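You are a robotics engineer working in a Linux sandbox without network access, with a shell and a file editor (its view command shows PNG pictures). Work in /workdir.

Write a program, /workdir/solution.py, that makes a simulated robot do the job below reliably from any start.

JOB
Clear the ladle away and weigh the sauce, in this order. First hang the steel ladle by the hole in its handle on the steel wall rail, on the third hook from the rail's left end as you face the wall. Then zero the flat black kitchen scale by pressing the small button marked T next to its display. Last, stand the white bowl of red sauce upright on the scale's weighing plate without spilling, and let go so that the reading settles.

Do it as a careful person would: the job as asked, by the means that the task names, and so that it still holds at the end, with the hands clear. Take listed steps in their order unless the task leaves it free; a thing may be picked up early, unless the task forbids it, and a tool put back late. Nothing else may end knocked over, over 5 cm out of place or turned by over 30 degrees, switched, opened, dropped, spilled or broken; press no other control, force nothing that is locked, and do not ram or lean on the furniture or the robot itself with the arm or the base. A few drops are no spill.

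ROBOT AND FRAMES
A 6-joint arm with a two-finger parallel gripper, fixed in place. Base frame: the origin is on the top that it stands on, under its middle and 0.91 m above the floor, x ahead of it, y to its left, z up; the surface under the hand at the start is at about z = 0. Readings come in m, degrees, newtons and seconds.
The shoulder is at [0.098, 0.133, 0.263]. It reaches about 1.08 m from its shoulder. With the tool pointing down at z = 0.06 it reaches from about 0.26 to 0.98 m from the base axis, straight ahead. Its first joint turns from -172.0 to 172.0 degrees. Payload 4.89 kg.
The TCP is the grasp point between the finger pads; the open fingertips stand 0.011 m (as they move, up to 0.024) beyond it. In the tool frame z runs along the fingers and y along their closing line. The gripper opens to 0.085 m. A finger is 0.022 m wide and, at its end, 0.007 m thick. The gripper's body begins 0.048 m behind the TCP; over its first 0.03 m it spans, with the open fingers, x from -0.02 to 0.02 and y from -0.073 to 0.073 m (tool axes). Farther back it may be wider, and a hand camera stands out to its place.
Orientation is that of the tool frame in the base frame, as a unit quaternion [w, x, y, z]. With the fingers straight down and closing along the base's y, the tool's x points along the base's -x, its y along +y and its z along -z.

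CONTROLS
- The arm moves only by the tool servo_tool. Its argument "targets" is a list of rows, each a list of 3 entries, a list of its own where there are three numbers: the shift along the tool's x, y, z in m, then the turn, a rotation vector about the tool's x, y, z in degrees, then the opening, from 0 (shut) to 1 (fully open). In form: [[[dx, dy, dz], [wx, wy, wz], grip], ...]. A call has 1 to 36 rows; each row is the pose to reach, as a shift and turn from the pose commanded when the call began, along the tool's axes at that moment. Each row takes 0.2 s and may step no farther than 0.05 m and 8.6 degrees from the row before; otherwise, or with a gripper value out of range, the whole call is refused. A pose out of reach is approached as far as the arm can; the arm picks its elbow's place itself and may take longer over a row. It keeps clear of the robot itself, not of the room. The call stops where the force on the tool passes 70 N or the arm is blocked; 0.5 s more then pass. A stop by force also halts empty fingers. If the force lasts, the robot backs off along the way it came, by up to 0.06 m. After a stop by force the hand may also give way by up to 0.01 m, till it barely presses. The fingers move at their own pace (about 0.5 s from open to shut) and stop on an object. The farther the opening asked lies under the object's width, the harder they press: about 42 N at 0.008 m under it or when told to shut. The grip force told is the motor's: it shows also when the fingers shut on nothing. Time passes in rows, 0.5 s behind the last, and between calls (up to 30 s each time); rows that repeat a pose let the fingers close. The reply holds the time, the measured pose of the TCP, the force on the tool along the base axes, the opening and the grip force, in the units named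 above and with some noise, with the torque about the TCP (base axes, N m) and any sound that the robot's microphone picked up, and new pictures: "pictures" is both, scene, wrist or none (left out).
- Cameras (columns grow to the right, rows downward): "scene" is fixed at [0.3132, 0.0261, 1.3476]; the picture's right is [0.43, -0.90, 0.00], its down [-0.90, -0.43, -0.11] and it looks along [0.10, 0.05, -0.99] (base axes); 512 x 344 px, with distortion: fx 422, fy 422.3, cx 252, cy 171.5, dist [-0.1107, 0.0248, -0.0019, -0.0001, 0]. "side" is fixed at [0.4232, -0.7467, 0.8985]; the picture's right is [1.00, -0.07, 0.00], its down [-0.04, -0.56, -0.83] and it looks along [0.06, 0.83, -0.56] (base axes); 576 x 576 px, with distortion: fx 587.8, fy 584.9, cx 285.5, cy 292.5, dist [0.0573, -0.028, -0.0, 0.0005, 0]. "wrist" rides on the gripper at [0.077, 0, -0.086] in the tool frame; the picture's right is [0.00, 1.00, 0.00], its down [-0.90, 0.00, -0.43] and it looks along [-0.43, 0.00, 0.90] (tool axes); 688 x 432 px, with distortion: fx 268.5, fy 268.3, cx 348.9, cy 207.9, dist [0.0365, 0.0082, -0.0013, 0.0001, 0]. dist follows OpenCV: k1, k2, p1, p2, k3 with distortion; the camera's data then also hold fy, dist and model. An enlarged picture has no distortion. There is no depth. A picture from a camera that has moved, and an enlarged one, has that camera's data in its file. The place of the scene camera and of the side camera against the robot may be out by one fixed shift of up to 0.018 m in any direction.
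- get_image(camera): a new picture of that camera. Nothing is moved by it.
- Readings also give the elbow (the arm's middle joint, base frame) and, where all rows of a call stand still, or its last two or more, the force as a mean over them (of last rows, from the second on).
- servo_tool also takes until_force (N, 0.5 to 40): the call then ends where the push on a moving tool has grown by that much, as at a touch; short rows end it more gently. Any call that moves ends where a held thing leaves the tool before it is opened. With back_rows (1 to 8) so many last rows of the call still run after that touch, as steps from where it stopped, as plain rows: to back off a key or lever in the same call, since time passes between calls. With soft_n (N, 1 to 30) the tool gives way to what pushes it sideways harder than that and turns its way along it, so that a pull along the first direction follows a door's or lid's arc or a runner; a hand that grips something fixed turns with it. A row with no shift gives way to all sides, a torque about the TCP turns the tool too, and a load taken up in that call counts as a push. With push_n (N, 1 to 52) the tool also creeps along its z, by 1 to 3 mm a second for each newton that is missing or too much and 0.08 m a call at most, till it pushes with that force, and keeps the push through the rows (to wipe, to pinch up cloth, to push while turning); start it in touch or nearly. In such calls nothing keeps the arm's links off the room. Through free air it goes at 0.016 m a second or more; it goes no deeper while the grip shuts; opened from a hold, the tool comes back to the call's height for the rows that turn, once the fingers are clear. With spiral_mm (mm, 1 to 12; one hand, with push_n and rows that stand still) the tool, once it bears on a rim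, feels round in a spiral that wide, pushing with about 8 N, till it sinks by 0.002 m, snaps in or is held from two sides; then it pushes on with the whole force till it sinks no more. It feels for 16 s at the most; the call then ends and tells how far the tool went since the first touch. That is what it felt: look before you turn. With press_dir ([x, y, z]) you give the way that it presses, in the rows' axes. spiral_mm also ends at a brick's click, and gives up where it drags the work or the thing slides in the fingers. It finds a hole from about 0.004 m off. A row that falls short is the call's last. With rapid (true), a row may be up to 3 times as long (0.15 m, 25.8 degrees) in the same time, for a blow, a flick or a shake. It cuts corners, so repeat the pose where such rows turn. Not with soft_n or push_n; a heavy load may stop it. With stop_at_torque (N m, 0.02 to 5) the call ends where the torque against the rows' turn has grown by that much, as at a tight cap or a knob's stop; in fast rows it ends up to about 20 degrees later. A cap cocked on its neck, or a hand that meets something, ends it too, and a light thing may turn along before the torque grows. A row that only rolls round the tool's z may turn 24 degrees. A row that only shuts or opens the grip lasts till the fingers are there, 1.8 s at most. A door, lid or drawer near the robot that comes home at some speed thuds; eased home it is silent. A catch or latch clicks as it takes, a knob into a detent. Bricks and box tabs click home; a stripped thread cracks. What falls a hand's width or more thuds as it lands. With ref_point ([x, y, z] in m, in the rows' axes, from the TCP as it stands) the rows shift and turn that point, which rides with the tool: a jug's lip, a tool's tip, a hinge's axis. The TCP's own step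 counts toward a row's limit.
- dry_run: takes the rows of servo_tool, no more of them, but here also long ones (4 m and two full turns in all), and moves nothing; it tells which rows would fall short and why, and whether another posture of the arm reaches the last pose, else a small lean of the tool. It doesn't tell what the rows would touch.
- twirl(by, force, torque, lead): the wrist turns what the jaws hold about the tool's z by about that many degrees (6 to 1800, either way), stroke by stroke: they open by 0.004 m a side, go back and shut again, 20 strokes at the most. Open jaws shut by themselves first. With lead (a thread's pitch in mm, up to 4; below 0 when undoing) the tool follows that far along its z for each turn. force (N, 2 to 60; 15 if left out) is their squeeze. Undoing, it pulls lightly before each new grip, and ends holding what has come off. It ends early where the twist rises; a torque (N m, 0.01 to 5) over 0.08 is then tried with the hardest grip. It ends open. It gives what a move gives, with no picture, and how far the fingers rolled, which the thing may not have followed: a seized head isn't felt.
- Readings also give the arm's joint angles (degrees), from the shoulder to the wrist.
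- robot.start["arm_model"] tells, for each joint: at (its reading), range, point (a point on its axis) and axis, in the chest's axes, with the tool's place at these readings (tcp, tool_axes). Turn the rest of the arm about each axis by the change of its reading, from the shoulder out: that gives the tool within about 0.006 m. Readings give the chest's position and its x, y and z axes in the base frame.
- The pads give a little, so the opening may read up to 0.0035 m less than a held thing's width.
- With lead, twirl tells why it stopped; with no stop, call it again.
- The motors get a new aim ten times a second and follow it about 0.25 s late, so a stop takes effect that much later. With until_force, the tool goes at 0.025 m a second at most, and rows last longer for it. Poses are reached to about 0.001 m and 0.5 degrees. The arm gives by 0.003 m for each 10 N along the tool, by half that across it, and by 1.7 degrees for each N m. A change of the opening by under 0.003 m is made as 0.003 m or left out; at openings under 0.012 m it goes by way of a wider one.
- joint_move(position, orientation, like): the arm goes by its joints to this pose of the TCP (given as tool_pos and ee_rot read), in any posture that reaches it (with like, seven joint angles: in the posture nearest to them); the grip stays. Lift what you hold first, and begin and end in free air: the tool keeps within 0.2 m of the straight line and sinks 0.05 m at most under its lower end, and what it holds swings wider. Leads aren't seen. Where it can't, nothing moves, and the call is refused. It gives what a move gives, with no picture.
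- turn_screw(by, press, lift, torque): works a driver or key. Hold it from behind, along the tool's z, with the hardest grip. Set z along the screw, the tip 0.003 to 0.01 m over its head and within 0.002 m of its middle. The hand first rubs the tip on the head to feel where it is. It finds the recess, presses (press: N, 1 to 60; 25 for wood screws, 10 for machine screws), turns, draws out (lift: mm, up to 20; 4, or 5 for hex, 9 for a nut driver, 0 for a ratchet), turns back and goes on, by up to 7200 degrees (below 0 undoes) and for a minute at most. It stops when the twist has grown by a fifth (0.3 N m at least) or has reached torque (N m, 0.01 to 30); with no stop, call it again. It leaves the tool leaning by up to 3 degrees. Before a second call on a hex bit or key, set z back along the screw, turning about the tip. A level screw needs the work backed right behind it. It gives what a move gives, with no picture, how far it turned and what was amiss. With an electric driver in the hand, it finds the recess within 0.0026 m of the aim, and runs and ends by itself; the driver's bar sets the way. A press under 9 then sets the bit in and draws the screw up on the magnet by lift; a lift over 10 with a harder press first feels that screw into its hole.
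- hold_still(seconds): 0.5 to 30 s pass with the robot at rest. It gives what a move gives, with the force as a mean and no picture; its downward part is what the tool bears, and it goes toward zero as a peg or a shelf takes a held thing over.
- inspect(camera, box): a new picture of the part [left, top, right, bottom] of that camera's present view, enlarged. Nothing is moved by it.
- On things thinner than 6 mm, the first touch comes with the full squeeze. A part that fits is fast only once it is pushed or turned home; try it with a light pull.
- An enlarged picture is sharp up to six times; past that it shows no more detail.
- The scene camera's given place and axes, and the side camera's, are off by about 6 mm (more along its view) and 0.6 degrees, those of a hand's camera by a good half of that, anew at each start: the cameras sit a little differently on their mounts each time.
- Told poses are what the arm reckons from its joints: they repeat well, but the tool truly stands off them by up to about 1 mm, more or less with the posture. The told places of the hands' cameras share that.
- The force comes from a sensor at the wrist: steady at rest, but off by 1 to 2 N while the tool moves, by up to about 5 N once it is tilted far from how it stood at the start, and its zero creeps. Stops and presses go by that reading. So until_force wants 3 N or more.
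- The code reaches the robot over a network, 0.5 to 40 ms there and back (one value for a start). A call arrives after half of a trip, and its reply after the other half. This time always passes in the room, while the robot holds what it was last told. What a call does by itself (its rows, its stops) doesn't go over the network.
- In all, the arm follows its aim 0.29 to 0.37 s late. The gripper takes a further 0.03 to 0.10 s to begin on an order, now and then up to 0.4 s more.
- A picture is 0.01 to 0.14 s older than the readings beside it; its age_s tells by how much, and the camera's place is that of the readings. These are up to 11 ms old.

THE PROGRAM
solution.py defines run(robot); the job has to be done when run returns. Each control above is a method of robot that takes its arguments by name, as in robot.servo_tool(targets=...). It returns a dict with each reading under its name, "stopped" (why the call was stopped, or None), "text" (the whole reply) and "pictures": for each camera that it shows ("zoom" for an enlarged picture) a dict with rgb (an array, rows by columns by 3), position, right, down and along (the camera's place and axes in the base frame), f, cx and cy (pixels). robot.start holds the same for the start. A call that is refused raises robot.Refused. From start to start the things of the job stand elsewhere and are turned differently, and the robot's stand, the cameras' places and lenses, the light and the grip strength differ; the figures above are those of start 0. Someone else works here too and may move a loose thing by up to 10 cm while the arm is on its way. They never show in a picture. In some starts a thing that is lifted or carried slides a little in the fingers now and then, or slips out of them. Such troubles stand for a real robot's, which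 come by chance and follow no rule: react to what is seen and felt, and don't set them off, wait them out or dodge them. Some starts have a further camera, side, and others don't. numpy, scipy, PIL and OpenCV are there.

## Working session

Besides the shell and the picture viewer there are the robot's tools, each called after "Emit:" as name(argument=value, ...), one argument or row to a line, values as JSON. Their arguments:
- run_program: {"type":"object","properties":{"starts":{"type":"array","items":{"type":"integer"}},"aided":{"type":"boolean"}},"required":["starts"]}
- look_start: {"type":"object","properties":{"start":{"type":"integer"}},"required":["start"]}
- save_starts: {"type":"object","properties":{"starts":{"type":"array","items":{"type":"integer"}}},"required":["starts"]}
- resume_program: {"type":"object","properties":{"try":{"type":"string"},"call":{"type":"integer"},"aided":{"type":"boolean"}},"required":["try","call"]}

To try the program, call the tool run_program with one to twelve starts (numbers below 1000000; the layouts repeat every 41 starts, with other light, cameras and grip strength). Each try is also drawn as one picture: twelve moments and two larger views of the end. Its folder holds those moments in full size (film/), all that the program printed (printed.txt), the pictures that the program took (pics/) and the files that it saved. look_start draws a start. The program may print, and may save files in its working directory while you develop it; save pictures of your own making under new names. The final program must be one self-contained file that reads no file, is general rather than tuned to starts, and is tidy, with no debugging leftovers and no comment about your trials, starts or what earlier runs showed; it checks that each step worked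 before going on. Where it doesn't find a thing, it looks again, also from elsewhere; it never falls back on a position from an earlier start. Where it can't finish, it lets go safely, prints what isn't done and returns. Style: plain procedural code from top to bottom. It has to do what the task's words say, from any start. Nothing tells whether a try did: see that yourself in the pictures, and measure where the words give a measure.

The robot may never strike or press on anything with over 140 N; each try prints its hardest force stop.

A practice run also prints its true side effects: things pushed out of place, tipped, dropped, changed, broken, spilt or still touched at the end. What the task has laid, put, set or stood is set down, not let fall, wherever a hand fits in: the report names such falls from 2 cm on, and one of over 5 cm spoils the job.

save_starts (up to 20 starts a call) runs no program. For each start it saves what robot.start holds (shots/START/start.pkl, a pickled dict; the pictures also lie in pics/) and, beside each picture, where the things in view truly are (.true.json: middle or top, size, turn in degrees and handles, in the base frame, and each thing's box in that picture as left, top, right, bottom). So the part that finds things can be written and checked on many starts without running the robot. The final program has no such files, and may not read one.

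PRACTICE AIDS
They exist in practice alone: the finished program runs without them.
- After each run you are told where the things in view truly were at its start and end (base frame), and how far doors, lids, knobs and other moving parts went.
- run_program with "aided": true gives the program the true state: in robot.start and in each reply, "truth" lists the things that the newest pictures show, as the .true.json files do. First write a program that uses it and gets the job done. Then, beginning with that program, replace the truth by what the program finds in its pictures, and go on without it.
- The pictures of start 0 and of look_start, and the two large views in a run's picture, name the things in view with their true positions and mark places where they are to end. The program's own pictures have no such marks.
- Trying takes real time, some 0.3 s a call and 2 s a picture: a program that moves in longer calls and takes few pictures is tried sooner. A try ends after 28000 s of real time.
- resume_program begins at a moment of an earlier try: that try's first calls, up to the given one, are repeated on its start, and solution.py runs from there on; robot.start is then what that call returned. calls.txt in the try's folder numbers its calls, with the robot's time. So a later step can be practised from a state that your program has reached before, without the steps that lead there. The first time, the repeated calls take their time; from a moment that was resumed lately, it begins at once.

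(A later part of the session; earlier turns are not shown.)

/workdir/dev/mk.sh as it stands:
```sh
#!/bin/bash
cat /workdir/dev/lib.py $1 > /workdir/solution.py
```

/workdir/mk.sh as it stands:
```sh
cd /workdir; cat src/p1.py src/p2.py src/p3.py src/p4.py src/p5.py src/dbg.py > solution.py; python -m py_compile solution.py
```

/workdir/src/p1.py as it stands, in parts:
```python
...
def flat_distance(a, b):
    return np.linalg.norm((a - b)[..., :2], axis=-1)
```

```bash
cd /workdir && cat src/p3.py
```

```text
# ---------------------------------------------------------------- seeing

def project(view, points):
    """Pixels of points in the room; those behind the camera fall outside the picture."""
    local = (points - view.position) @ view.axes
    xy = local[..., :2] / np.maximum(local[..., 2:], 1e-3)
    r2 = np.minimum(np.sum(xy ** 2, -1, keepdims=True), 4)
    return view.centre + view.focus * xy * (1 + view.bulge[0] * r2 + view.bulge[1] * r2 ** 2)


def sample(image, pixels):
    """The image's values at an array of pixels, and zero outside it."""
    flat = np.clip(pixels, -9, 9999).reshape(-1, pixels.shape[-2], 2).astype(np.float32)
    return cv2.remap(image, flat, None, cv2.INTER_LINEAR).reshape(pixels.shape[:-1] + image.shape[2:])


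def gripper_mask(view):
    """The part of the picture that the hand itself covers."""
    w = S.reply['width'] / 2
    tip = FINGERTIP - 0.0135 * (2 * w / FULL_OPENING) ** 2
    parts = [(0.012, [(w - 0.001, tip), (w + 0.009, tip), (w + 0.015, tip - 0.045), (w - 0.001, tip - 0.045)]),
             (0.02, [(w + 0.002, tip - 0.05), (w + 0.027, tip - 0.05), (0.072, -0.075), (0.072, -0.09), (0.004, -0.09)]),
             (0.03, [(0, -0.056), (0.03, -0.056), (0.03, -0.09), (0, -0.09)])]
    p, R = pose()
    mask = np.zeros(view.rgb.shape[:2], np.uint8)
    for half, outline in parts:
        for side in (-1, 1):
            corners = np.array([(x, side * y, z) for x in (-half, half) for y, z in outline])
            cv2.fillConvexPoly(mask, cv2.convexHull(np.int32(project(view, p + corners @ R.T))), 1)
    return cv2.dilate(mask, np.ones((9, 9))) > 0


def view_of(picture, hide_hand=True):
    """A wrist picture with its camera in the room's axes, and with its edges as doubled-angle vectors."""
    view = SimpleNamespace(rgb=picture['rgb'].astype(np.float32), focus=np.array([picture['f'], picture['fy']]),
                           centre=np.array([picture['cx'], picture['cy']]), bulge=picture['dist'][:2],
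                           position=np.array(picture['position']) @ S.axes + pose()[1] @ S.camera_shift,
                           axes=S.axes.T @ np.column_stack([picture[k] for k in ('right', 'down', 'along')]))
    view.free = np.float32(~(gripper_mask(view) & hide_hand))
    level = np.log(cv2.GaussianBlur(view.rgb, (0, 0), 0.8) + 16)
    view.light, view.grey = level.mean(2), cv2.GaussianBlur(level[..., 2] - level[..., 0], (0, 0), 0.7)
    view.red = level[..., 0] - level[..., 1]
    both = np.dstack([view.light, 2.5 * view.grey])
    slope = cv2.Sobel(both, cv2.CV_32F, 1, 0, scale=1 / 8) + 1j * cv2.Sobel(both, cv2.CV_32F, 0, 1, scale=1 / 8)
    edge = np.sum(slope ** 2, 2)
    edge = edge / np.sqrt(np.abs(edge) + 1e-9) / (np.sqrt(np.abs(edge)) + 0.05) * view.free
    edge = np.dstack([edge.real, edge.imag])
    view.edges = {blur: cv2.GaussianBlur(edge, (0, 0), blur) for blur in (0.7, 1.5, 3)}
    return view


def picture(hide_hand=True):
    return view_of(S.robot.get_image(camera='wrist')['pictures']['wrist'], hide_hand)


def counter_picture():
    """A picture with maps, from 0 to 1, of the ways in which its pixels differ from the counter's wood."""
    view = picture()
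    pixels = project(view, counter_grid((0.2, S.wall - 0.6), (0.9, S.wall - 0.05), 0.01))
    pixels = pixels[sample(view.free, pixels) > 0.9][None]
    if S.wood is None:
        S.wood = [np.median(sample(tint, pixels)) for tint in (view.grey, view.red)]
    off = np.abs(view.grey - S.wood[0]) + np.abs(view.red - S.wood[1])
    view.not_wood = np.clip((off - 0.12) / 0.2, 0, 1) * view.free
    view.dull = view.not_wood * np.clip((np.percentile(sample(view.light, pixels), 70) - view.light) / 0.15 + 0.5, 0, 1)
    view.sauce = np.clip((view.red - S.wood[1] - 0.25) / 0.3, 0, 1) * view.free
    size = int(0.09 * view.focus[0] / view.position[2])
    greyer = cv2.morphologyEx(cv2.GaussianBlur(view.grey, (0, 0), 1), cv2.MORPH_TOPHAT, np.ones((size, size)))
    view.steel = cv2.GaussianBlur(np.clip((greyer - 0.06) / 0.2, 0, 1) * view.free, (0, 0), size / 40)
    return view


def support(view, points, tangents, blur=0.7):
    """How well the picture's edges follow an outline at each of its points, from -1 to 1."""
    pixels = project(view, points)
    u, v = np.moveaxis(unit(project(view, points + 0.001 * tangents) - pixels), -1, 0)
    edge = sample(view.edges[blur], pixels)
    return edge[..., 0] * (v * v - u * u) - edge[..., 1] * 2 * u * v


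def climb(score, start, spread, rounds=7, count=120):
    """The best parameters near start, and their score, by sampling ever closer round the best ones."""
    best = mean = np.array(start, float)
    scatter = np.diag(np.square(spread))
    for _ in range(rounds):
        tries = np.vstack([best, S.random.multivariate_normal(mean, scatter, count, method='eigh')])
        scores = score(tries)
        elite = tries[np.argsort(-scores)[:count // 10]]
        best, mean = elite[0], elite.mean(0)
        scatter = 0.25 * scatter + 0.75 * np.cov(elite.T)
    return best, scores.max()


def curve(corners, count):
    """Evenly spaced points and tangents along a line through the corners."""
    corners = np.array(corners, float)
    run = np.append(0, np.cumsum(np.linalg.norm(np.diff(corners, axis=0), axis=1)))
    points = np.column_stack([np.interp(np.linspace(0, run[-1], count), run, c) for c in corners.T])
    return points, unit(np.gradient(points, axis=0))


def placed(outline, p, R):
    """An outline's points and tangents in the room, for rows of poses."""
    back = R.transpose(0, 2, 1)
    return outline[0] @ back + p[:, None], outline[1] @ back


def circle(radius, count, centre=0):
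    degrees = np.arange(count) * 360 / count
    return centre + radius * heading(degrees), heading(degrees + 90)


def rectangle(left, front, right, back, count):
    """Points and tangents along a level rectangle's sides, short of its corners."""
    corners = np.array([(left, front, 0), (right, front, 0), (right, back, 0), (left, back, 0)])
    sides = [curve([0.9 * a + 0.1 * b, 0.1 * a + 0.9 * b], count) for a, b in zip(corners, np.roll(corners, -1, 0))]
    return [np.vstack(part) for part in zip(*sides)]


def counter_grid(low, high, step, height=0.0):
    """A level grid of points, with x along its rows."""
    x, y = np.meshgrid(np.arange(low[0], high[0], step), np.arange(low[1], high[1], step))
    return np.dstack([x, y, np.full_like(x, height)])


def peaks(image, points, count, apart):
    """The grid points at the image's highest local maxima."""
    rows, columns = np.nonzero((image == cv2.dilate(image, np.ones((apart, apart)))) & (image > 0))
    order = np.argsort(-image[rows, columns])[:count]
    return points[rows[order], columns[order]]


def camera_shift_in(view):
    """How far the camera sits from its told place, in the tool's axes, from the edges of the open finger pads."""
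    half, inner, seam, outer, tip, heel = 0.0102, 0.0425, 0.0445, 0.0495, 0.01, -0.0265
    lines = [((half, inner, tip), (half, outer, tip), 8), ((half, inner, tip), (-half, inner, tip), 12),
             ((-half, inner, tip), (-half, inner, heel), 16), ((-half, inner, heel), (-half, outer - 0.003, heel), 4),
             ((half, seam, tip), (half, seam, heel), 8), ((half, outer, tip), (half, outer, heel), 8)]
    edges = [curve(np.array([a, b]) * (1, side, 1), count) for a, b, count in lines for side in (-1, 1)]
    points, tangents = [np.vstack(part) for part in zip(*edges)]
    p, R = pose()

    def score(shifts, blur):
        return support(view, p + (points - shifts[:, None]) @ R.T, tangents @ R.T, blur).mean(1)

    grid = np.mgrid[-12:13:1.5, -12:13:1.5, -12:13:1.5].reshape(3, -1).T / 1000
    return climb(lambda shifts: score(shifts, 0.7), grid[score(grid, 3).argmax()], [0.001] * 3)


# ---------------------------------------------------------------- the counter and the rail

COUNTER_DEPTH = 0.62
HOOK_PITCH = 0.1
# A hook's wire from its tip to the rail, and the rail, from the point where things hang.
HOOK_WIRE = curve(np.array([(0, -14, 16), (0, -14, 4), (0, -12.2, -0.2), (0, -8, -2), (0, 8, -2), (0, 12.2, -0.2),
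                            (0, 14, 4), (0, 14, 46)]) / 1000, 24)
RAIL = np.array([0, 0.023, 0.052])


def wall_in(view):
    """The direction and distance of the wall, and how clear they are, from the wood's two long borders."""
    step, reach = 0.005, 220
    grid = counter_grid((-reach * step,) * 2, (reach * step,) * 2, step)
    pixels = project(view, grid)
    usable = cv2.erode(np.uint8((sample(view.free, pixels) > 0.9) & (sample(view.light, pixels) > 3.7)), np.ones((7, 7)))
    grey = cv2.GaussianBlur(sample(view.grey, pixels), (0, 0), 1.2)
    slope = (cv2.Sobel(grey, cv2.CV_32F, 1, 0) + 1j * cv2.Sobel(grey, cv2.CV_32F, 0, 1)) / 8
    strong = (usable > 0) & (np.abs(slope) > 0.017)
    directions = (np.round(np.angle(slope[strong], deg=True) * 2).astype(int) + np.arange(-24, 25)[:, None]) % 720
    distances = np.round(np.sum(heading(directions / 2) * grid[strong], -1) / step).astype(int) + 2 * reach
    votes = np.zeros((720, 4 * reach))
    np.add.at(votes, (directions, distances), np.minimum(np.abs(slope[strong]) / 0.05, 1))
    votes = np.sqrt(cv2.GaussianBlur(votes, (0, 0), sigmaX=1.2, sigmaY=0.5))
    depth = round(COUNTER_DEPTH / step)
    both = votes[:, 2 * reach + 20:2 * reach + depth] + votes[:, 2 * reach + 20 - depth:2 * reach]
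    direction, distance = np.unravel_index(both.argmax(), both.shape)
    return direction / 2, (distance + 20) * step, both.max()


def rod_support(view, points, tangents, radius, blur):
    """The support for both sides of a round rod, and whether each of its points is in sight."""
    across = radius * unit(np.cross(tangents, points - view.position))
    found = support(view, points + across, tangents, blur) + support(view, points - across, tangents, blur)
    return found / 2, sample(view.free, project(view, points))


def hook_support(view, places, blur):
    """For hooks at an array of places: the support for each, that for its piece of rail, and its share in sight."""
    wire, seen = rod_support(view, places[..., None, :] + HOOK_WIRE[0], HOOK_WIRE[1], 0.00175, blur)
    rail, _ = rod_support(view, places[..., None, :] + RAIL + np.outer([-0.04, -0.02, 0.02, 0.04], X), X, 0.006, blur)
    return wire.mean(-1), rail.mean(-1), seen.mean(-1)


def row_match(view, places, offsets, blur):
    """How well a row of hooks, at these numbers of pitches from each place, explains the picture."""
    wire, rail, _ = hook_support(view, places[:, None] + np.outer(offsets, HOOK_PITCH * X), blur)
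    return (0.8 * wire + 0.2 * rail).mean(1)


def third_hook_in(view):
    """The third hook from the rail's left end, or None if the picture does not show that end and the hooks."""
    offsets = np.arange(-2, 3)
    grid = np.mgrid[-0.05:0.05:0.004, -0.085:-0.03:0.01, -0.1:0.02:0.005].reshape(3, -1).T
    grid += [view.position[0], S.wall, view.position[2]]
    guesses = grid[np.argsort(-row_match(view, grid, offsets, 1.5))[:40:8]]
    place, _ = max([climb(lambda places: row_match(view, places, offsets, 0.7), guess, (0.003, 0.008, 0.004))
                    for guess in guesses], key=lambda fit: fit[1])
    row = place + np.outer(np.arange(-5, 6), HOOK_PITCH * X)
    wire, rail, seen = hook_support(view, row, 0.7)
    row, present = row[seen > 0.9], (wire + rail)[seen > 0.9] - 0.4
    first = int(np.argmin(np.append(0, np.cumsum(present))))
    if not 1 <= first <= len(row) - 3 or present[first - 1] > -0.1 or present[first:first + 3].min() < 0.1:
        return None
    return row[first + 2]


# ---------------------------------------------------------------- the bowl and the scale

RIM_RADIUS, RIM_HEIGHT, SAUCE_RADIUS, SAUCE_HEIGHT = 0.0745, 0.067, 0.0525, 0.026
# The scale's parts, from the middle of its weighing plate.
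SCALE_TOP = 0.018
SCALE_BODY, DISPLAY, BUTTON = (-0.084, -0.127, 0.084, 0.091), (-0.03, -0.117, 0.03, -0.093), np.array([0.055, -0.104, 0.003])


def bowl_match(view, feet, blur):
    """How well a bowl with its foot at each of these places explains the picture."""
    def colour(image, radius, height):
        return sample(image, project(view, feet[:, None] + circle(radius, 16, height * Z)[0])).mean(1)

    def edge(radius, height):
        points, tangents = circle(radius, 48, height * Z)
        return support(view, feet[:, None] + points, tangents, blur).mean(1)

    white = colour(view.not_wood, 0.068, RIM_HEIGHT) - colour(view.sauce, 0.068, RIM_HEIGHT)
    return (0.5 * edge(RIM_RADIUS, RIM_HEIGHT) + 0.2 * edge(SAUCE_RADIUS, SAUCE_HEIGHT)
            + 0.3 * np.minimum(colour(view.sauce, 0.025, SAUCE_HEIGHT), white))


def fit_bowl(view, guess, height):
    """The place of the bowl's foot at this height, and how well it fits."""
    def score(blur):
        return lambda places: bowl_match(view, np.insert(places, 2, height, 1), blur)

    place, _ = climb(score(3), guess[:2], (0.008, 0.008), 3)
    place, match = climb(score(1.5), place, (0.002, 0.002), 3)
    return np.append(place, height), match


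def bowl_in(view, low, high):
    """The best place between two corners for the bowl's foot, on the counter or the scale, and how well it fits."""
    grid = counter_grid(low, high, 0.008)
    rough = bowl_match(view, grid.reshape(-1, 3), 3).reshape(grid.shape[:2])
    foot, match = max([fit_bowl(view, guess, 0) for guess in peaks(rough, grid, 3, 5)],
                      key=lambda fit: fit[1], default=(np.zeros(3), 0))
    if S.scale is not None and flat_distance(foot[:2], S.scale[:2]) < 0.1:
        return fit_bowl(view, foot, SCALE_TOP)
    return foot, match


def scale_match(view, places, blur):
    """How well a scale at each row of x, y and heading explains the picture."""
    p, R = np.insert(places[:, :2], 2, SCALE_TOP, 1), turn(Z, places[:, 2])
    parts = (rectangle(*SCALE_BODY, 12), 0.5), (rectangle(*DISPLAY, 6), 0.35), (circle(0.008, 12, BUTTON), 0.15)
    return sum(weight * support(view, *placed(outline, p, R), blur).mean(1) for outline, weight in parts)


def fit_scale(view, guess):
    guess, _ = climb(lambda places: scale_match(view, places, 3), guess, (0.008, 0.008, 5), 4)
    return climb(lambda places: scale_match(view, places, 0.7), guess, (0.002, 0.002, 1), 5)


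def scale_in(view, low, high):
    """The best x, y and heading for the scale between two corners, and how well it fits."""
    grid = counter_grid(low, high, 0.01, SCALE_TOP)
    sides = np.vstack([rectangle(-0.07, -0.095, 0.07, 0.095, 5)[0], rectangle(-0.1, -0.125, 0.1, 0.125, 5)[0]])
    yaws = np.arange(0, 180, 15)
    rough = np.array([sample(view.dull, project(view, grid[:, :, None] + sides @ turn(Z, yaw).T))
                      @ np.repeat([1, -1], 20) for yaw in yaws])
    headed = np.dstack([grid[..., :2], yaws[rough.argmax(0)]])
    fits = [fit_scale(view, np.append((x, y) + 0.018 * heading(yaw + flip + 90)[:2], yaw + flip))
            for x, y, yaw in peaks(rough.max(0), headed, 3, 9) for flip in (0, -180)]
    return max(fits, key=lambda fit: fit[1], default=(None, 0))
```

```bash
cd /workdir && cat src/p4.py dev/h.py dev/v.py
```

```text
# ---------------------------------------------------------------- the ladle's shape

# The ladle's own axes: x from the handle's curled end to the cup, z up when it lies level,
# and the origin where the handle is held. The handle is a strip: x, z and half its width.
STRIP = np.array([(-44.5, -12.7, 6), (-49.3, -10.7, 8), (-54.3, -8.5, 9), (-57.2, -7, 9), (-58.8, -5.3, 9),
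                  (-59.7, -3.2, 9), (-59.5, -0.9, 9), (-58.3, 1.7, 9), (-56.2, 4.6, 9), (-54, 7.1, 9), (-51.8, 8.8, 9),
                  (-49.7, 9.4, 9), (-47.2, 9.4, 9), (-43.6, 8.6, 9), (-25.6, 4.9, 8.7), (0, -0.2, 7.6), (30, -6.2, 6.4),
                  (57, -11, 5.6), (81, -13.3, 5.2), (101, -14.8, 5)]) / 1000
STRIP_HALF_THICKNESS = 0.0015
# The underside of the curl, which bears on the hook.
CURL = np.array([-0.0585, 0, -0.001])
CUP, CUP_AXIS = np.array([0.1105, 0, 0.015]), np.array([0.972, 0, -0.235])
CUP_WALL = np.array([(0, 28.3), (8, 26.8), (16, 24.5), (20, 22), (23, 17.5), (25.5, 10), (26.5, 1)]) / 1000


def strip_line(across, count, part=slice(None)):
    """Points and tangents along the handle, at a share of its half width from the middle."""
    x, z, half = STRIP[part].T
    return curve(np.column_stack([x, across * half, z]), count)


def strip_outline(eye, count, part=slice(None)):
    """Both sides of the handle's silhouette, for rows of camera places in the ladle's axes."""
    edge, tangents = strip_line(1, count, part)
    middle, wide = edge * (1, 0, 1), edge * Y
    thick = STRIP_HALF_THICKNESS * np.cross(tangents, Y)
    outward = np.cross(tangents, eye[:, None] - middle)
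    shares = unit(np.stack([np.sum(outward * wide, -1), np.sum(outward * thick, -1)], -1))
    offset = shares[..., :1] * wide + shares[..., 1:] * thick
    return np.hstack([middle + offset, middle - offset]), np.vstack([tangents, tangents])


def cup_ring(depth, radius, degrees):
    angle = np.radians(degrees)[..., None]
    return CUP + depth * CUP_AXIS + radius * (np.cos(angle) * Y + np.sin(angle) * np.cross(CUP_AXIS, Y))


def cup_outline(eye):
    """The cup's rim and silhouette, for rows of camera places in the ladle's axes."""
    sight = unit(eye - CUP)[:, None]
    degrees = np.arange(0, 360, 22.5)
    rim = cup_ring(0, CUP_WALL[0, 1], degrees), cup_ring(0, 1, degrees + 90) - CUP
    wall, slope = curve(CUP_WALL, 9)
    along, sideways = sight @ CUP_AXIS, sight @ Y + 1j * (sight @ np.cross(CUP_AXIS, Y))
    grazing = np.arccos(np.clip(slope[:, 1] * along / (slope[:, 0] * np.abs(sideways) + 1e-9), -1, 1))
    degrees = np.degrees(np.angle(sideways) + np.hstack([grazing, -grazing]))
    wall, slope = np.tile(wall, (2, 1)), np.tile(slope, (2, 1))
    normals = cup_ring(-slope[:, 1:], slope[:, :1], degrees) - CUP
    edge = cup_ring(wall[:, :1], wall[:, 1:], degrees), unit(np.cross(normals, sight))
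    return [np.hstack([np.broadcast_to(a, (len(eye),) + a.shape), b]) for a, b in zip(rim, edge)]


def lying(places):
    """The ladle's origin and axes on the counter, for rows of x, y, heading and roll."""
    x, y, yaw, roll = np.atleast_2d(places).T
    ends = [np.vstack([strip_line(side, 12, slice(14))[0] for side in (-1, 1)]),
            np.vstack([cup_ring(depth, radius, np.arange(0, 360, 15)) for depth, radius in CUP_WALL[:4]])]
    rolls, pitch = np.arange(-180, 181, 5), np.zeros(73)
    for _ in range(3):
        upward = (turn(Y, pitch) @ turn(X, rolls))[:, 2]
        curl_foot, cup_foot = [(upward @ end.T).min(1) for end in ends]
        pitch += np.degrees((cup_foot - curl_foot) / 0.16)
    height, pitch = [np.interp(roll, rolls, values, period=360) for values in (0.001 - curl_foot, pitch)]
    return np.column_stack([x, y, height]), turn(Z, yaw) @ turn(Y, pitch) @ turn(X, roll)


def held(grips, side):
    """The ladle's origin and axes in the tool's axes, with the pads on the handle's faces.

    Each row holds the curl's place, the ladle's pivot between the pads and its lean out of their plane.
    The curl lies towards `side` of the tool's y.
    """
    grips = np.atleast_2d(grips)
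    R = turn(Y, grips[:, 3]) @ np.column_stack([-X, -side * Z, -side * Y]) @ turn(Y, -grips[:, 4])
    return grips[:, :3] - R @ CURL, R


# ---------------------------------------------------------------- finding the ladle

def outline_match(view, p, R, blur):
    """How well the picture's edges follow the whole ladle, for rows of poses."""
    eye = np.einsum('ni,nij->nj', view.position - p, R)
    return (0.55 * support(view, *placed(strip_outline(eye, 34), p, R), blur).mean(1)
            + 0.45 * support(view, *placed(cup_outline(eye), p, R), blur).mean(1))


def lying_match(view, places, blur):
    """How well a ladle at each of these places on the counter explains the picture."""
    p, R = lying(places)
    inside = np.vstack([strip_line(0, 16)[0], cup_ring(0.01, 0.014, np.arange(0, 360, 45))])
    inside = placed((inside, inside), p, R)[0]
    yaw, roll = places[:, 2:3], places[:, 3]
    around = np.hstack([inside[:, 2:13:2] + 0.028 * heading(yaw + 90), inside[:, 2:13:2] + 0.028 * heading(yaw - 90),
                        inside[:, 16:].mean(1, keepdims=True) + 0.046 * heading(yaw + np.arange(-120, 121, 48))])
    colour = sample(view.steel, project(view, inside)).mean(1) - sample(view.dull, project(view, around)).mean(1)
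    return 0.8 * outline_match(view, p, R, blur) + 0.2 * colour + 0.015 * (np.cos(np.radians(roll)) - 1)


def ladle_guesses(view, low, high):
    """Likely places for the ladle: a grey spot between two corners for its cup, with a grey strip leading to it."""
    grid = counter_grid(low, high, 0.004, 0.028)
    spots = cv2.GaussianBlur(sample(view.steel, project(view, grid)), (0, 0), 3)
    yaw, roll = [a.ravel() for a in np.meshgrid(np.arange(0, 360, 3), (0, -55, 55, -115, 115, 180))]
    turned = np.column_stack([0 * yaw, 0 * yaw, yaw, roll]).astype(float)
    turned[:, :2] = -(lying(turned)[1] @ (CUP + 0.008 * CUP_AXIS))[:, :2]
    guesses = []
    for cup in peaks(spots, grid, 16, 7):
        places = turned + [cup[0], cup[1], 0, 0]
        scores = lying_match(view, places, 3).reshape(6, -1)
        guesses += [(row.max(), choice[row.argmax()]) for row, choice in zip(scores, places.reshape(6, -1, 4))]
    return [place for _, place in sorted(guesses, key=lambda guess: -guess[0])[:10]]


def ladle_in(view, low, high, expected=None):
    """The ladle's x, y, heading and roll that fit the picture best, and how well they fit."""
    def score(blur):
        return lambda places: lying_match(view, places, blur)

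    guesses = ladle_guesses(view, low, high)
    for place in guesses[:1] + ([] if expected is None else [expected]):
        guesses += [np.append(place[:3], roll) for roll in (0, -55, 55, -115, 115, 180)]
    rough = sorted([climb(score(3), guess, (0.008, 0.008, 4, 12), 5, 80) for guess in guesses], key=lambda fit: -fit[1])
    fine = [climb(score(0.7), place, (0.003, 0.003, 1.5, 8)) for place, _ in rough[:5]]
    place, match = max(fine, key=lambda fit: fit[1], default=(np.zeros(4), 0))
    return np.append(place[:2], (place[2:] + 180) % 360 - 180), match


def without_hook_tip(view):
    """A copy of the view that ignores the hook's tip, which may stand in front of the curl."""
    tip = S.hook + HOOK_WIRE[0][:7]
    width = int(0.006 * view.focus[0] / np.linalg.norm(tip[0] - view.position)) + 4
    keep = cv2.polylines(np.ones_like(view.free), [np.int32(project(view, tip))], False, 0, width)
    edges = {blur: edge * keep[..., None] for blur, edge in view.edges.items()}
    return SimpleNamespace(**{**vars(view), 'free': view.free * keep, 'edges': edges})


def curl_in(view, side):
    """The grip, as `held` takes it, that fits the curl in the picture best, and how well it fits."""
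    tool, axes = pose()
    view = without_hook_tip(view)
    dark = np.clip(cv2.morphologyEx(view.light, cv2.MORPH_BLACKHAT, np.ones((9, 9))) / 0.4, 0, 1) * view.free
    near, middle = strip_line(side, 40, slice(15)), strip_line(0, 150)

    def score(grips, blur):
        p, R = held(grips, side)
        strip = placed(middle, p, R)[0]
        _, across, depth = strip[np.arange(len(p)), np.abs(strip[..., 0]).argmin(1)].T
        unlikely = (across / 0.012) ** 2 + ((depth - 0.012) / 0.05) ** 2 + ((grips[:, 4] - 11) / 25) ** 2
        p, R = tool + p @ axes.T, axes @ R
        eye = np.einsum('ni,nij->nj', view.position - p, R)
        edge = placed(near, p, R)
        return (0.35 * support(view, *edge, max(blur, 1.5)).mean(1)
                + 0.35 * sample(cv2.GaussianBlur(dark, (0, 0), blur), project(view, edge[0])).mean(1)
                + 0.3 * support(view, *placed(strip_outline(eye, 24, slice(15)), p, R), blur).mean(1) - unlikely)

    grid = np.mgrid[0.025:0.08:0.0015, 0:1, -0.03:0.035:0.004, -25:56:10, 11:12].reshape(5, -1).T
    grid[:, 1] = 0.012 * side
    guesses = grid[np.argsort(-score(grid, 3))[:15:3]]
    return max([climb(lambda grips: score(grips, 0.7), guess, (0.002, 0.001, 0.003, 6, 2), 10) for guess in guesses],
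               key=lambda fit: fit[1])


def hook_near(view, guess):
    """The hook's place from close by, fitted together with its neighbours, and how well it fits."""
    guess, _ = climb(lambda places: row_match(view, places, (-1, 0, 1), 3), guess, [0.003] * 3, 4)
    return climb(lambda places: row_match(view, places, (-1, 0, 1), 1.5), guess, [0.001] * 3, 5)


def hanging_match(view, hook):
    """How well a ladle that hangs from this hook, either way round, explains the picture."""
    def score(swings, blur):
        R = turn(Z, swings[:, 0]) @ turn(X, swings[:, 1]) @ turn(Y, 90 + swings[:, 2])
        return outline_match(view, hook + swings[:, 3:] - R @ CURL, R, blur)

    fits = []
    for facing in (0, 180):
        swing, _ = climb(lambda swings: score(swings, 3), (facing, 0, 5, 0, 0, 0.002), (10, 4, 4, 0.001, 0.001, 0.001))
        fits.append(climb(lambda swings: score(swings, 0.7), swing, (4, 1, 1, 0.001, 0.001, 0.001)))
    return max(fits, key=lambda fit: fit[1])
"""offline harness: loads the program's parts and saved pictures"""
import sys,time; sys.path.insert(0,'/workdir/dev')
from v import *
import pickle
for _f in ('p1','p2','p3','p4','p5'):
    if os.path.exists(f'/workdir/src/{_f}.py'): exec(compile(open(f'/workdir/src/{_f}.py').read(),_f,'exec'),globals())
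from room import truths
S.random=np.random.default_rng(0)
def setup(n):
    T=truths(n%41); S.axes=turn(Z,T['kitchen scale pan']['yaw']); S.hook=np.array(T['third utensil rail hook']['top'])@S.axes; S.wall=S.hook[1]+0.061; S.loose={}; S.wood=None; S.scale=None; S.camera_shift=np.zeros(3); S.load=[]
    return T
_cal={}
def get(f,cal=True):
    """view, truth(dict in room axes), raw"""
    n=int(f.split('start')[1].split('/')[0]); d=pickle.load(open(f,'rb'))
    if d['pic']['rgb'].ndim<3: d['pic']['rgb']=cv2.imdecode(d['pic']['rgb'],1)
    T=setup(n); S.reply=d['r']
    if 'S' in d and 'truth' in d and d['truth'] is None: S.axes=d['S']['axes']
    T=dict(T); T.update({t['name']:t for t in (d.get('truth') or [])})
    S.camera_shift=np.zeros(3)
    if 'S' in d and 'camera_shift' in d['S']: S.camera_shift=d['S']['camera_shift']
    elif cal:
        key=os.path.dirname(f)
        if key not in _cal:
            ref=[k for k in (key+'/v01.pkl',f'/workdir/shots/{n}/start.pkl') if os.path.exists(k)][0]
            e=pickle.load(open(ref,'rb'))
            if 'pic' in e: pic=e['pic']; pic['rgb']=cv2.imdecode(pic['rgb'],1); S.reply=e['r']
            else: pic=e['pictures']['wrist']; S.reply=e
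            _cal[key]=camera_shift_in(view_of(pic,False))[0]; S.reply=d['r']
        S.camera_shift=_cal[key]
    return view_of(d['pic']),T,d
def tr(T,name,key='centre'): return np.array(T[name][key]).reshape(-1)[:3]@S.axes
def yaw_of(T,name): return T[name]['yaw']-np.degrees(np.arctan2(S.axes[1,0],S.axes[0,0]))
def draw(view,pts,im=None,col=(0,255,0),k=1):
    im=cv2.resize(view.rgb.astype(np.uint8),None,fx=k,fy=k,interpolation=cv2.INTER_CUBIC) if im is None else im
    for u,v in (project(view,pts.reshape(-1,3))+0.5)*k-0.5:
        if abs(u)<5000 and abs(v)<5000: cv2.circle(im,(int(round(u)),int(round(v))),0 if k<2 else 1,col,-1)
    return im
def crop(im,view,P,half,k=1):
    u,v=(project(view,P)*k).astype(int); im=cv2.copyMakeBorder(im,600*k,600*k,600*k,600*k,0); u=np.clip(u,0,688*k)+600*k; v=np.clip(v,0,432*k)+600*k
    return im[v-half*k:v+half*k,u-half*k:u+half*k]
def files(who=None,pat='runs/01[67]_start*/v*.pkl'): return sorted(glob.glob('/workdir/'+pat))

def mark_steel(v,f=None):
    global picture
    if f is not None:
        picture=lambda: view0
        view0=get(os.path.dirname(f)+'/v03.pkl')[0]; counter_picture()
    picture=lambda: v
    return counter_picture()
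import sys,pickle,cv2,numpy as np,glob,json,os
from PIL import Image
np.set_printoptions(precision=4,suppress=True,linewidth=200)
def lv(f):
    d=pickle.load(open(f,'rb')); d['pic']['rgb']=cv2.imdecode(d['pic']['rgb'],1); return d
def tile(ims,cols,out='/workdir/dev/a.png',w=None,labels=None):
    ims=[np.ascontiguousarray(i) for i in ims]
    if w: ims=[cv2.resize(i,(w,int(i.shape[0]*w/i.shape[1])),interpolation=cv2.INTER_AREA) for i in ims]
    H=max(i.shape[0] for i in ims);W=max(i.shape[1] for i in ims)
    M=np.zeros((H*((len(ims)+cols-1)//cols),W*cols,3),np.uint8)
    for k,i in enumerate(ims):
        if labels: cv2.putText(i,str(labels[k]),(3,13),0,0.45,(0,255,0))
        M[(k//cols)*H:(k//cols)*H+i.shape[0],(k%cols)*W:(k%cols)*W+i.shape[1]]=i
    Image.fromarray(M).save(out)
if __name__=='__main__':
    cols=int(sys.argv[1]); fs=sys.argv[2:]
    tile([lv(f)['pic']['rgb'] for f in fs],cols,w=min(688,1400//cols),labels=[f[-22:-4] for f in fs])
```

```bash
cd /workdir && sed -i 's/return np.linalg.norm((a - b)\[..., :2\], axis=-1)/return np.linalg.norm(a[..., :2] - b[..., :2], axis=-1)/' src/p1.py && sh mk.sh && grep -n "def flat_distance" -A2 solution.py && ls runs | tail -5
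```

```text
56:def flat_distance(a, b):
57-    return np.linalg.norm(a[..., :2] - b[..., :2], axis=-1)
58-
017_start53
017_start54
017_start55
018_start9
019_start46
```

Emit:
run_program(
  starts=[46],
  aided=true,
)

```text
start 46: the program ran to its end; ended at 117 s after 77 calls; force stops 0; side effects: none; picture: runs/020_start46/film.png
truly, at the start (base frame, m): sauce ladle middle [0.45, 0.108, 0.03], turned 75.0 degrees; third utensil rail hook top [0.35, 0.339, 0.515], turned 0.0 degrees; kitchen scale tare button middle [0.874, -0.136, 0.019], slid to -0.0 (shut 0.0, open 0.002); small bowl middle [0.456, -0.11, 0.034], turned 166.0 degrees; kitchen scale pan top [0.819, -0.032, 0.018], turned 0.0 degrees; left wall cupboard door middle [0.6, 0.077, 0.969], turned to 0.0 degrees (shut 0.0, open 108.0)
truly, at the end (base frame, m): sauce ladle middle [0.341, 0.346, 0.42], turned 35.0 degrees; third utensil rail hook top [0.35, 0.339, 0.515], turned 0.0 degrees; kitchen scale tare button middle [0.874, -0.136, 0.019], slid to -0.0 (shut 0.0, open 0.002); small bowl middle [0.456, -0.11, 0.034], turned 166.0 degrees; kitchen scale pan top [0.819, -0.032, 0.018], turned 0.0 degrees; blender speed dial middle [0.75, 0.165, 0.085], turned to 0.0 degrees (shut 0.0, open 120.0); kitchen scale middle [0.819, -0.05, 0.009], turned 0.0 degrees; top kitchen unit drawer middle [0.249, 0.025, -0.132], slid to 0.0 (shut 0.0, open 0.475)
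truly, parts that move: kitchen scale tare button slides from 0 (shut) to 2 (open) mm: -0 at the start, -0 to 1.5 on the way, -0 at the end; left wall cupboard door turns from 0 (shut) to 108 (open) degrees: 0 at the start, 0 to 0 on the way, 0 at the end; spray bottle trigger turns from 0 (shut) to 20 (open) degrees: -0 at the start, -0 to -0 on the way, -0 at the end; blender speed dial turns from 0 (shut) to 120 (open) degrees: 0 at the start, 0 to 0 on the way, 0 at the end; blender drive turns from 0 (shut) to 180 (open) degrees: -0 at the start, -0 to -0 on the way, -0 at the end; top kitchen unit drawer slides from 0 (shut) to 475 (open) mm: 0 at the start, 0 to 0 on the way, 0 at the end; second kitchen unit drawer slides from 0 (shut) to 475 (open) mm: 0 at the start, 0 to 0 on the way, 0 at the end; stand mixer beater turns from 0 (shut) to 180 (open) degrees: 0 at the start, 0 to 0 on the way, 0 at the end
Not done: weighing the bowl (there is no room to carry the bowl to the scale).
```

```bash
cd /workdir && grep -v "^  \(servo\|joint\|hold_\)" runs/020_start46/log.txt; tail -15 runs/020_start46/log.txt
```

```text
  pic 1 find_hook
  pic 2 find_hook
  pic 3 survey>overview>counter_picture
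  pic 4 find_ladle>look_at>counter_picture
ladle [ 0.4395  0.0718 74.678   1.1642] 0.6482691499550258
grip room False 0.045678916883678054
  pic 5 find_ladle>look_at>counter_picture
ladle [ 0.448   0.0754 58.4168 39.7617] 0.6030088966000984
grip room True 0.023332116172537262
  pic 6 hang_ladle
curl [ 0.0515  0.0134  0.0031 15.7832 12.2282] 0.5262112952457402 [ 0.058  -0.3012 -0.4568]
hang room [0.0186 0.0161 0.0164 0.01   0.0089 0.0054 0.0088]
hang room [0.0186 0.0161 0.0164 0.01   0.0089 0.0054 0.0088]
  pic 7 hang_ladle>bring_to_hook
hook [ 0.0006 -0.0005  0.0004] 0.4108804822723075
curl [ 0.0526  0.0147 -0.0015 17.2376 12.7884] 0.6065059774058416 [ 0.     -0.0489  0.0292]
hang room [0.016  0.0162 0.0137 0.0116 0.0111 0.006  0.011 ]
  pic 8 hang_ladle>bring_to_hook
hook [-0.0002  0.0002 -0.0003] 0.38060108190961456
curl [ 0.0525  0.0134 -0.0013 19.3191 12.1236] 0.6271662713906788 [-0.001  -0.0003  0.0266]
hang room [0.0175 0.0135 0.0153 0.0116 0.0115 0.006  0.0115]
  pic 9 hang_ladle>bring_to_hook
hook [ 0.      0.0004 -0.0003] 0.3779408814678839
curl [ 0.0525  0.014  -0.0011 19.4381 12.2727] 0.6211642834571048 [-0.0002  0.0002  0.0262]
hang room [0.0178 0.0141 0.0156 0.0123 0.0122 0.006  0.0122]
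  pic 10 hang_ladle>bring_to_hook
hook [-0.0001  0.0001 -0.0002] 0.3036892815242173
curl [ 0.0525  0.0142 -0.0024 18.7357 13.0812] 0.49085483929142376 [ 0.0005 -0.0009  0.0117]
hang room [0.0161 0.0149 0.0138 0.0121 0.012  0.006  0.012 ]
  pic 11 hang_ladle>bring_to_hook
hook [-0.0001  0.0001 -0.0003] 0.2988605900330006
curl [ 0.0524  0.0141 -0.0023 18.1626 12.8903] 0.488095462029559 [ 0.0003 -0.0008  0.0116]
hang room [0.0158 0.015  0.0135 0.0115 0.0114 0.006  0.0113]
  pic 12 hang_ladle>bring_to_hook
hook [-0.0003  0.0004 -0.0009] 0.2861120277063381
curl [ 0.0525  0.0142 -0.0016 16.8984 12.785 ] 0.47502195095048916 [ 0.0001 -0.0004  0.0102]
hang room [0.0156 0.016  0.0134 0.011  0.0103 0.006  0.0102]
  pic 13 hang_ladle>bring_to_hook
hook [-0.      0.0004 -0.0008] 0.25445545795543995
curl [ 0.0522  0.0145 -0.0016 17.532  13.4827] 0.452890060812122 [ 0.     -0.0002  0.0064]
  pic 14 hang_ladle>ladle_hangs
hangs [188.0921  -2.8266   5.4254  -0.0034   0.0029   0.0024] 0.5861660363324493
  pic 15 find_scale>look_at>counter_picture
press [-0.0002 -0.0004 -0.0025] True
  pic 16 find_bowl>look_at>counter_picture
bowl [ 0.4562 -0.11    0.    ] [ 0.8191 -0.0319 -0.1766]
Not done: weighing the bowl (there is no room to carry the bowl to the scale).
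  joint t=98 [ 0.742 -0.223  0.338] [-32  22   0  86 126  81  62] w 0.0 F [-0.7, -0.3, 1.0]  
  joint t=100 [ 0.662 -0.505  0.151] [-44  48   0  69 122 109  52] w 0.0 F [1.5, -1.0, -1.0]  
  joint t=101 [ 0.874 -0.135  0.095] [-19  57   0  57 114  90  71] w 0.0 F [-0.8, -0.2, -0.3]  
  servo t=103 [ 0.873 -0.137  0.06 ] [-19  59   0  58 118  90  71] w 0.0 F [0.0, -0.1, 0.5]  
  servo t=106 [ 0.874 -0.136  0.043] [-19  60   0  58 118  90  72] w 0.0 F [-0.2, -0.2, 2.1] stopped in row 8: the force on the tool changed by as much as was asked; the commanded pose now lies on the ro ['heard: click']
press [-0.0002 -0.0004 -0.0025] True
  servo t=107 [ 0.874 -0.136  0.102] [-19  56   0  57 113  90  72] w 0.0 F [-0.2, -0.1, -0.7]  
  servo t=109 [ 0.874 -0.136  0.102] [-19  56   0  57 113  90  72] w 0.0852 F [-0.3, -0.2, -0.8]  
  joint t=112 [ 0.734 -0.57   0.172] [-44  61   0  40 108 109  86] w 0.0852 F [0.4, -1.2, -1.6]  
  joint t=114 [ 0.688 -0.428  0.237] [-40  39   0  70 113 102  76] w 0.0852 F [0.5, -0.5, -0.8]  
  joint t=116 [ 0.591 -0.266  0.258] [-37  17   0 100 119  96  66] w 0.0852 F [0.5, -0.6, -0.8]  
  joint t=117 [ 0.458 -0.102  0.226] [-33  -5   0 129 124  90  57] w 0.0852 F [-0.4, -0.5, 0.5]  
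  pic 16 find_bowl>look_at>counter_picture
bowl [ 0.4562 -0.11    0.    ] [ 0.8191 -0.0319 -0.1766]
Not done: weighing the bowl (there is no room to carry the bowl to the scale).
```

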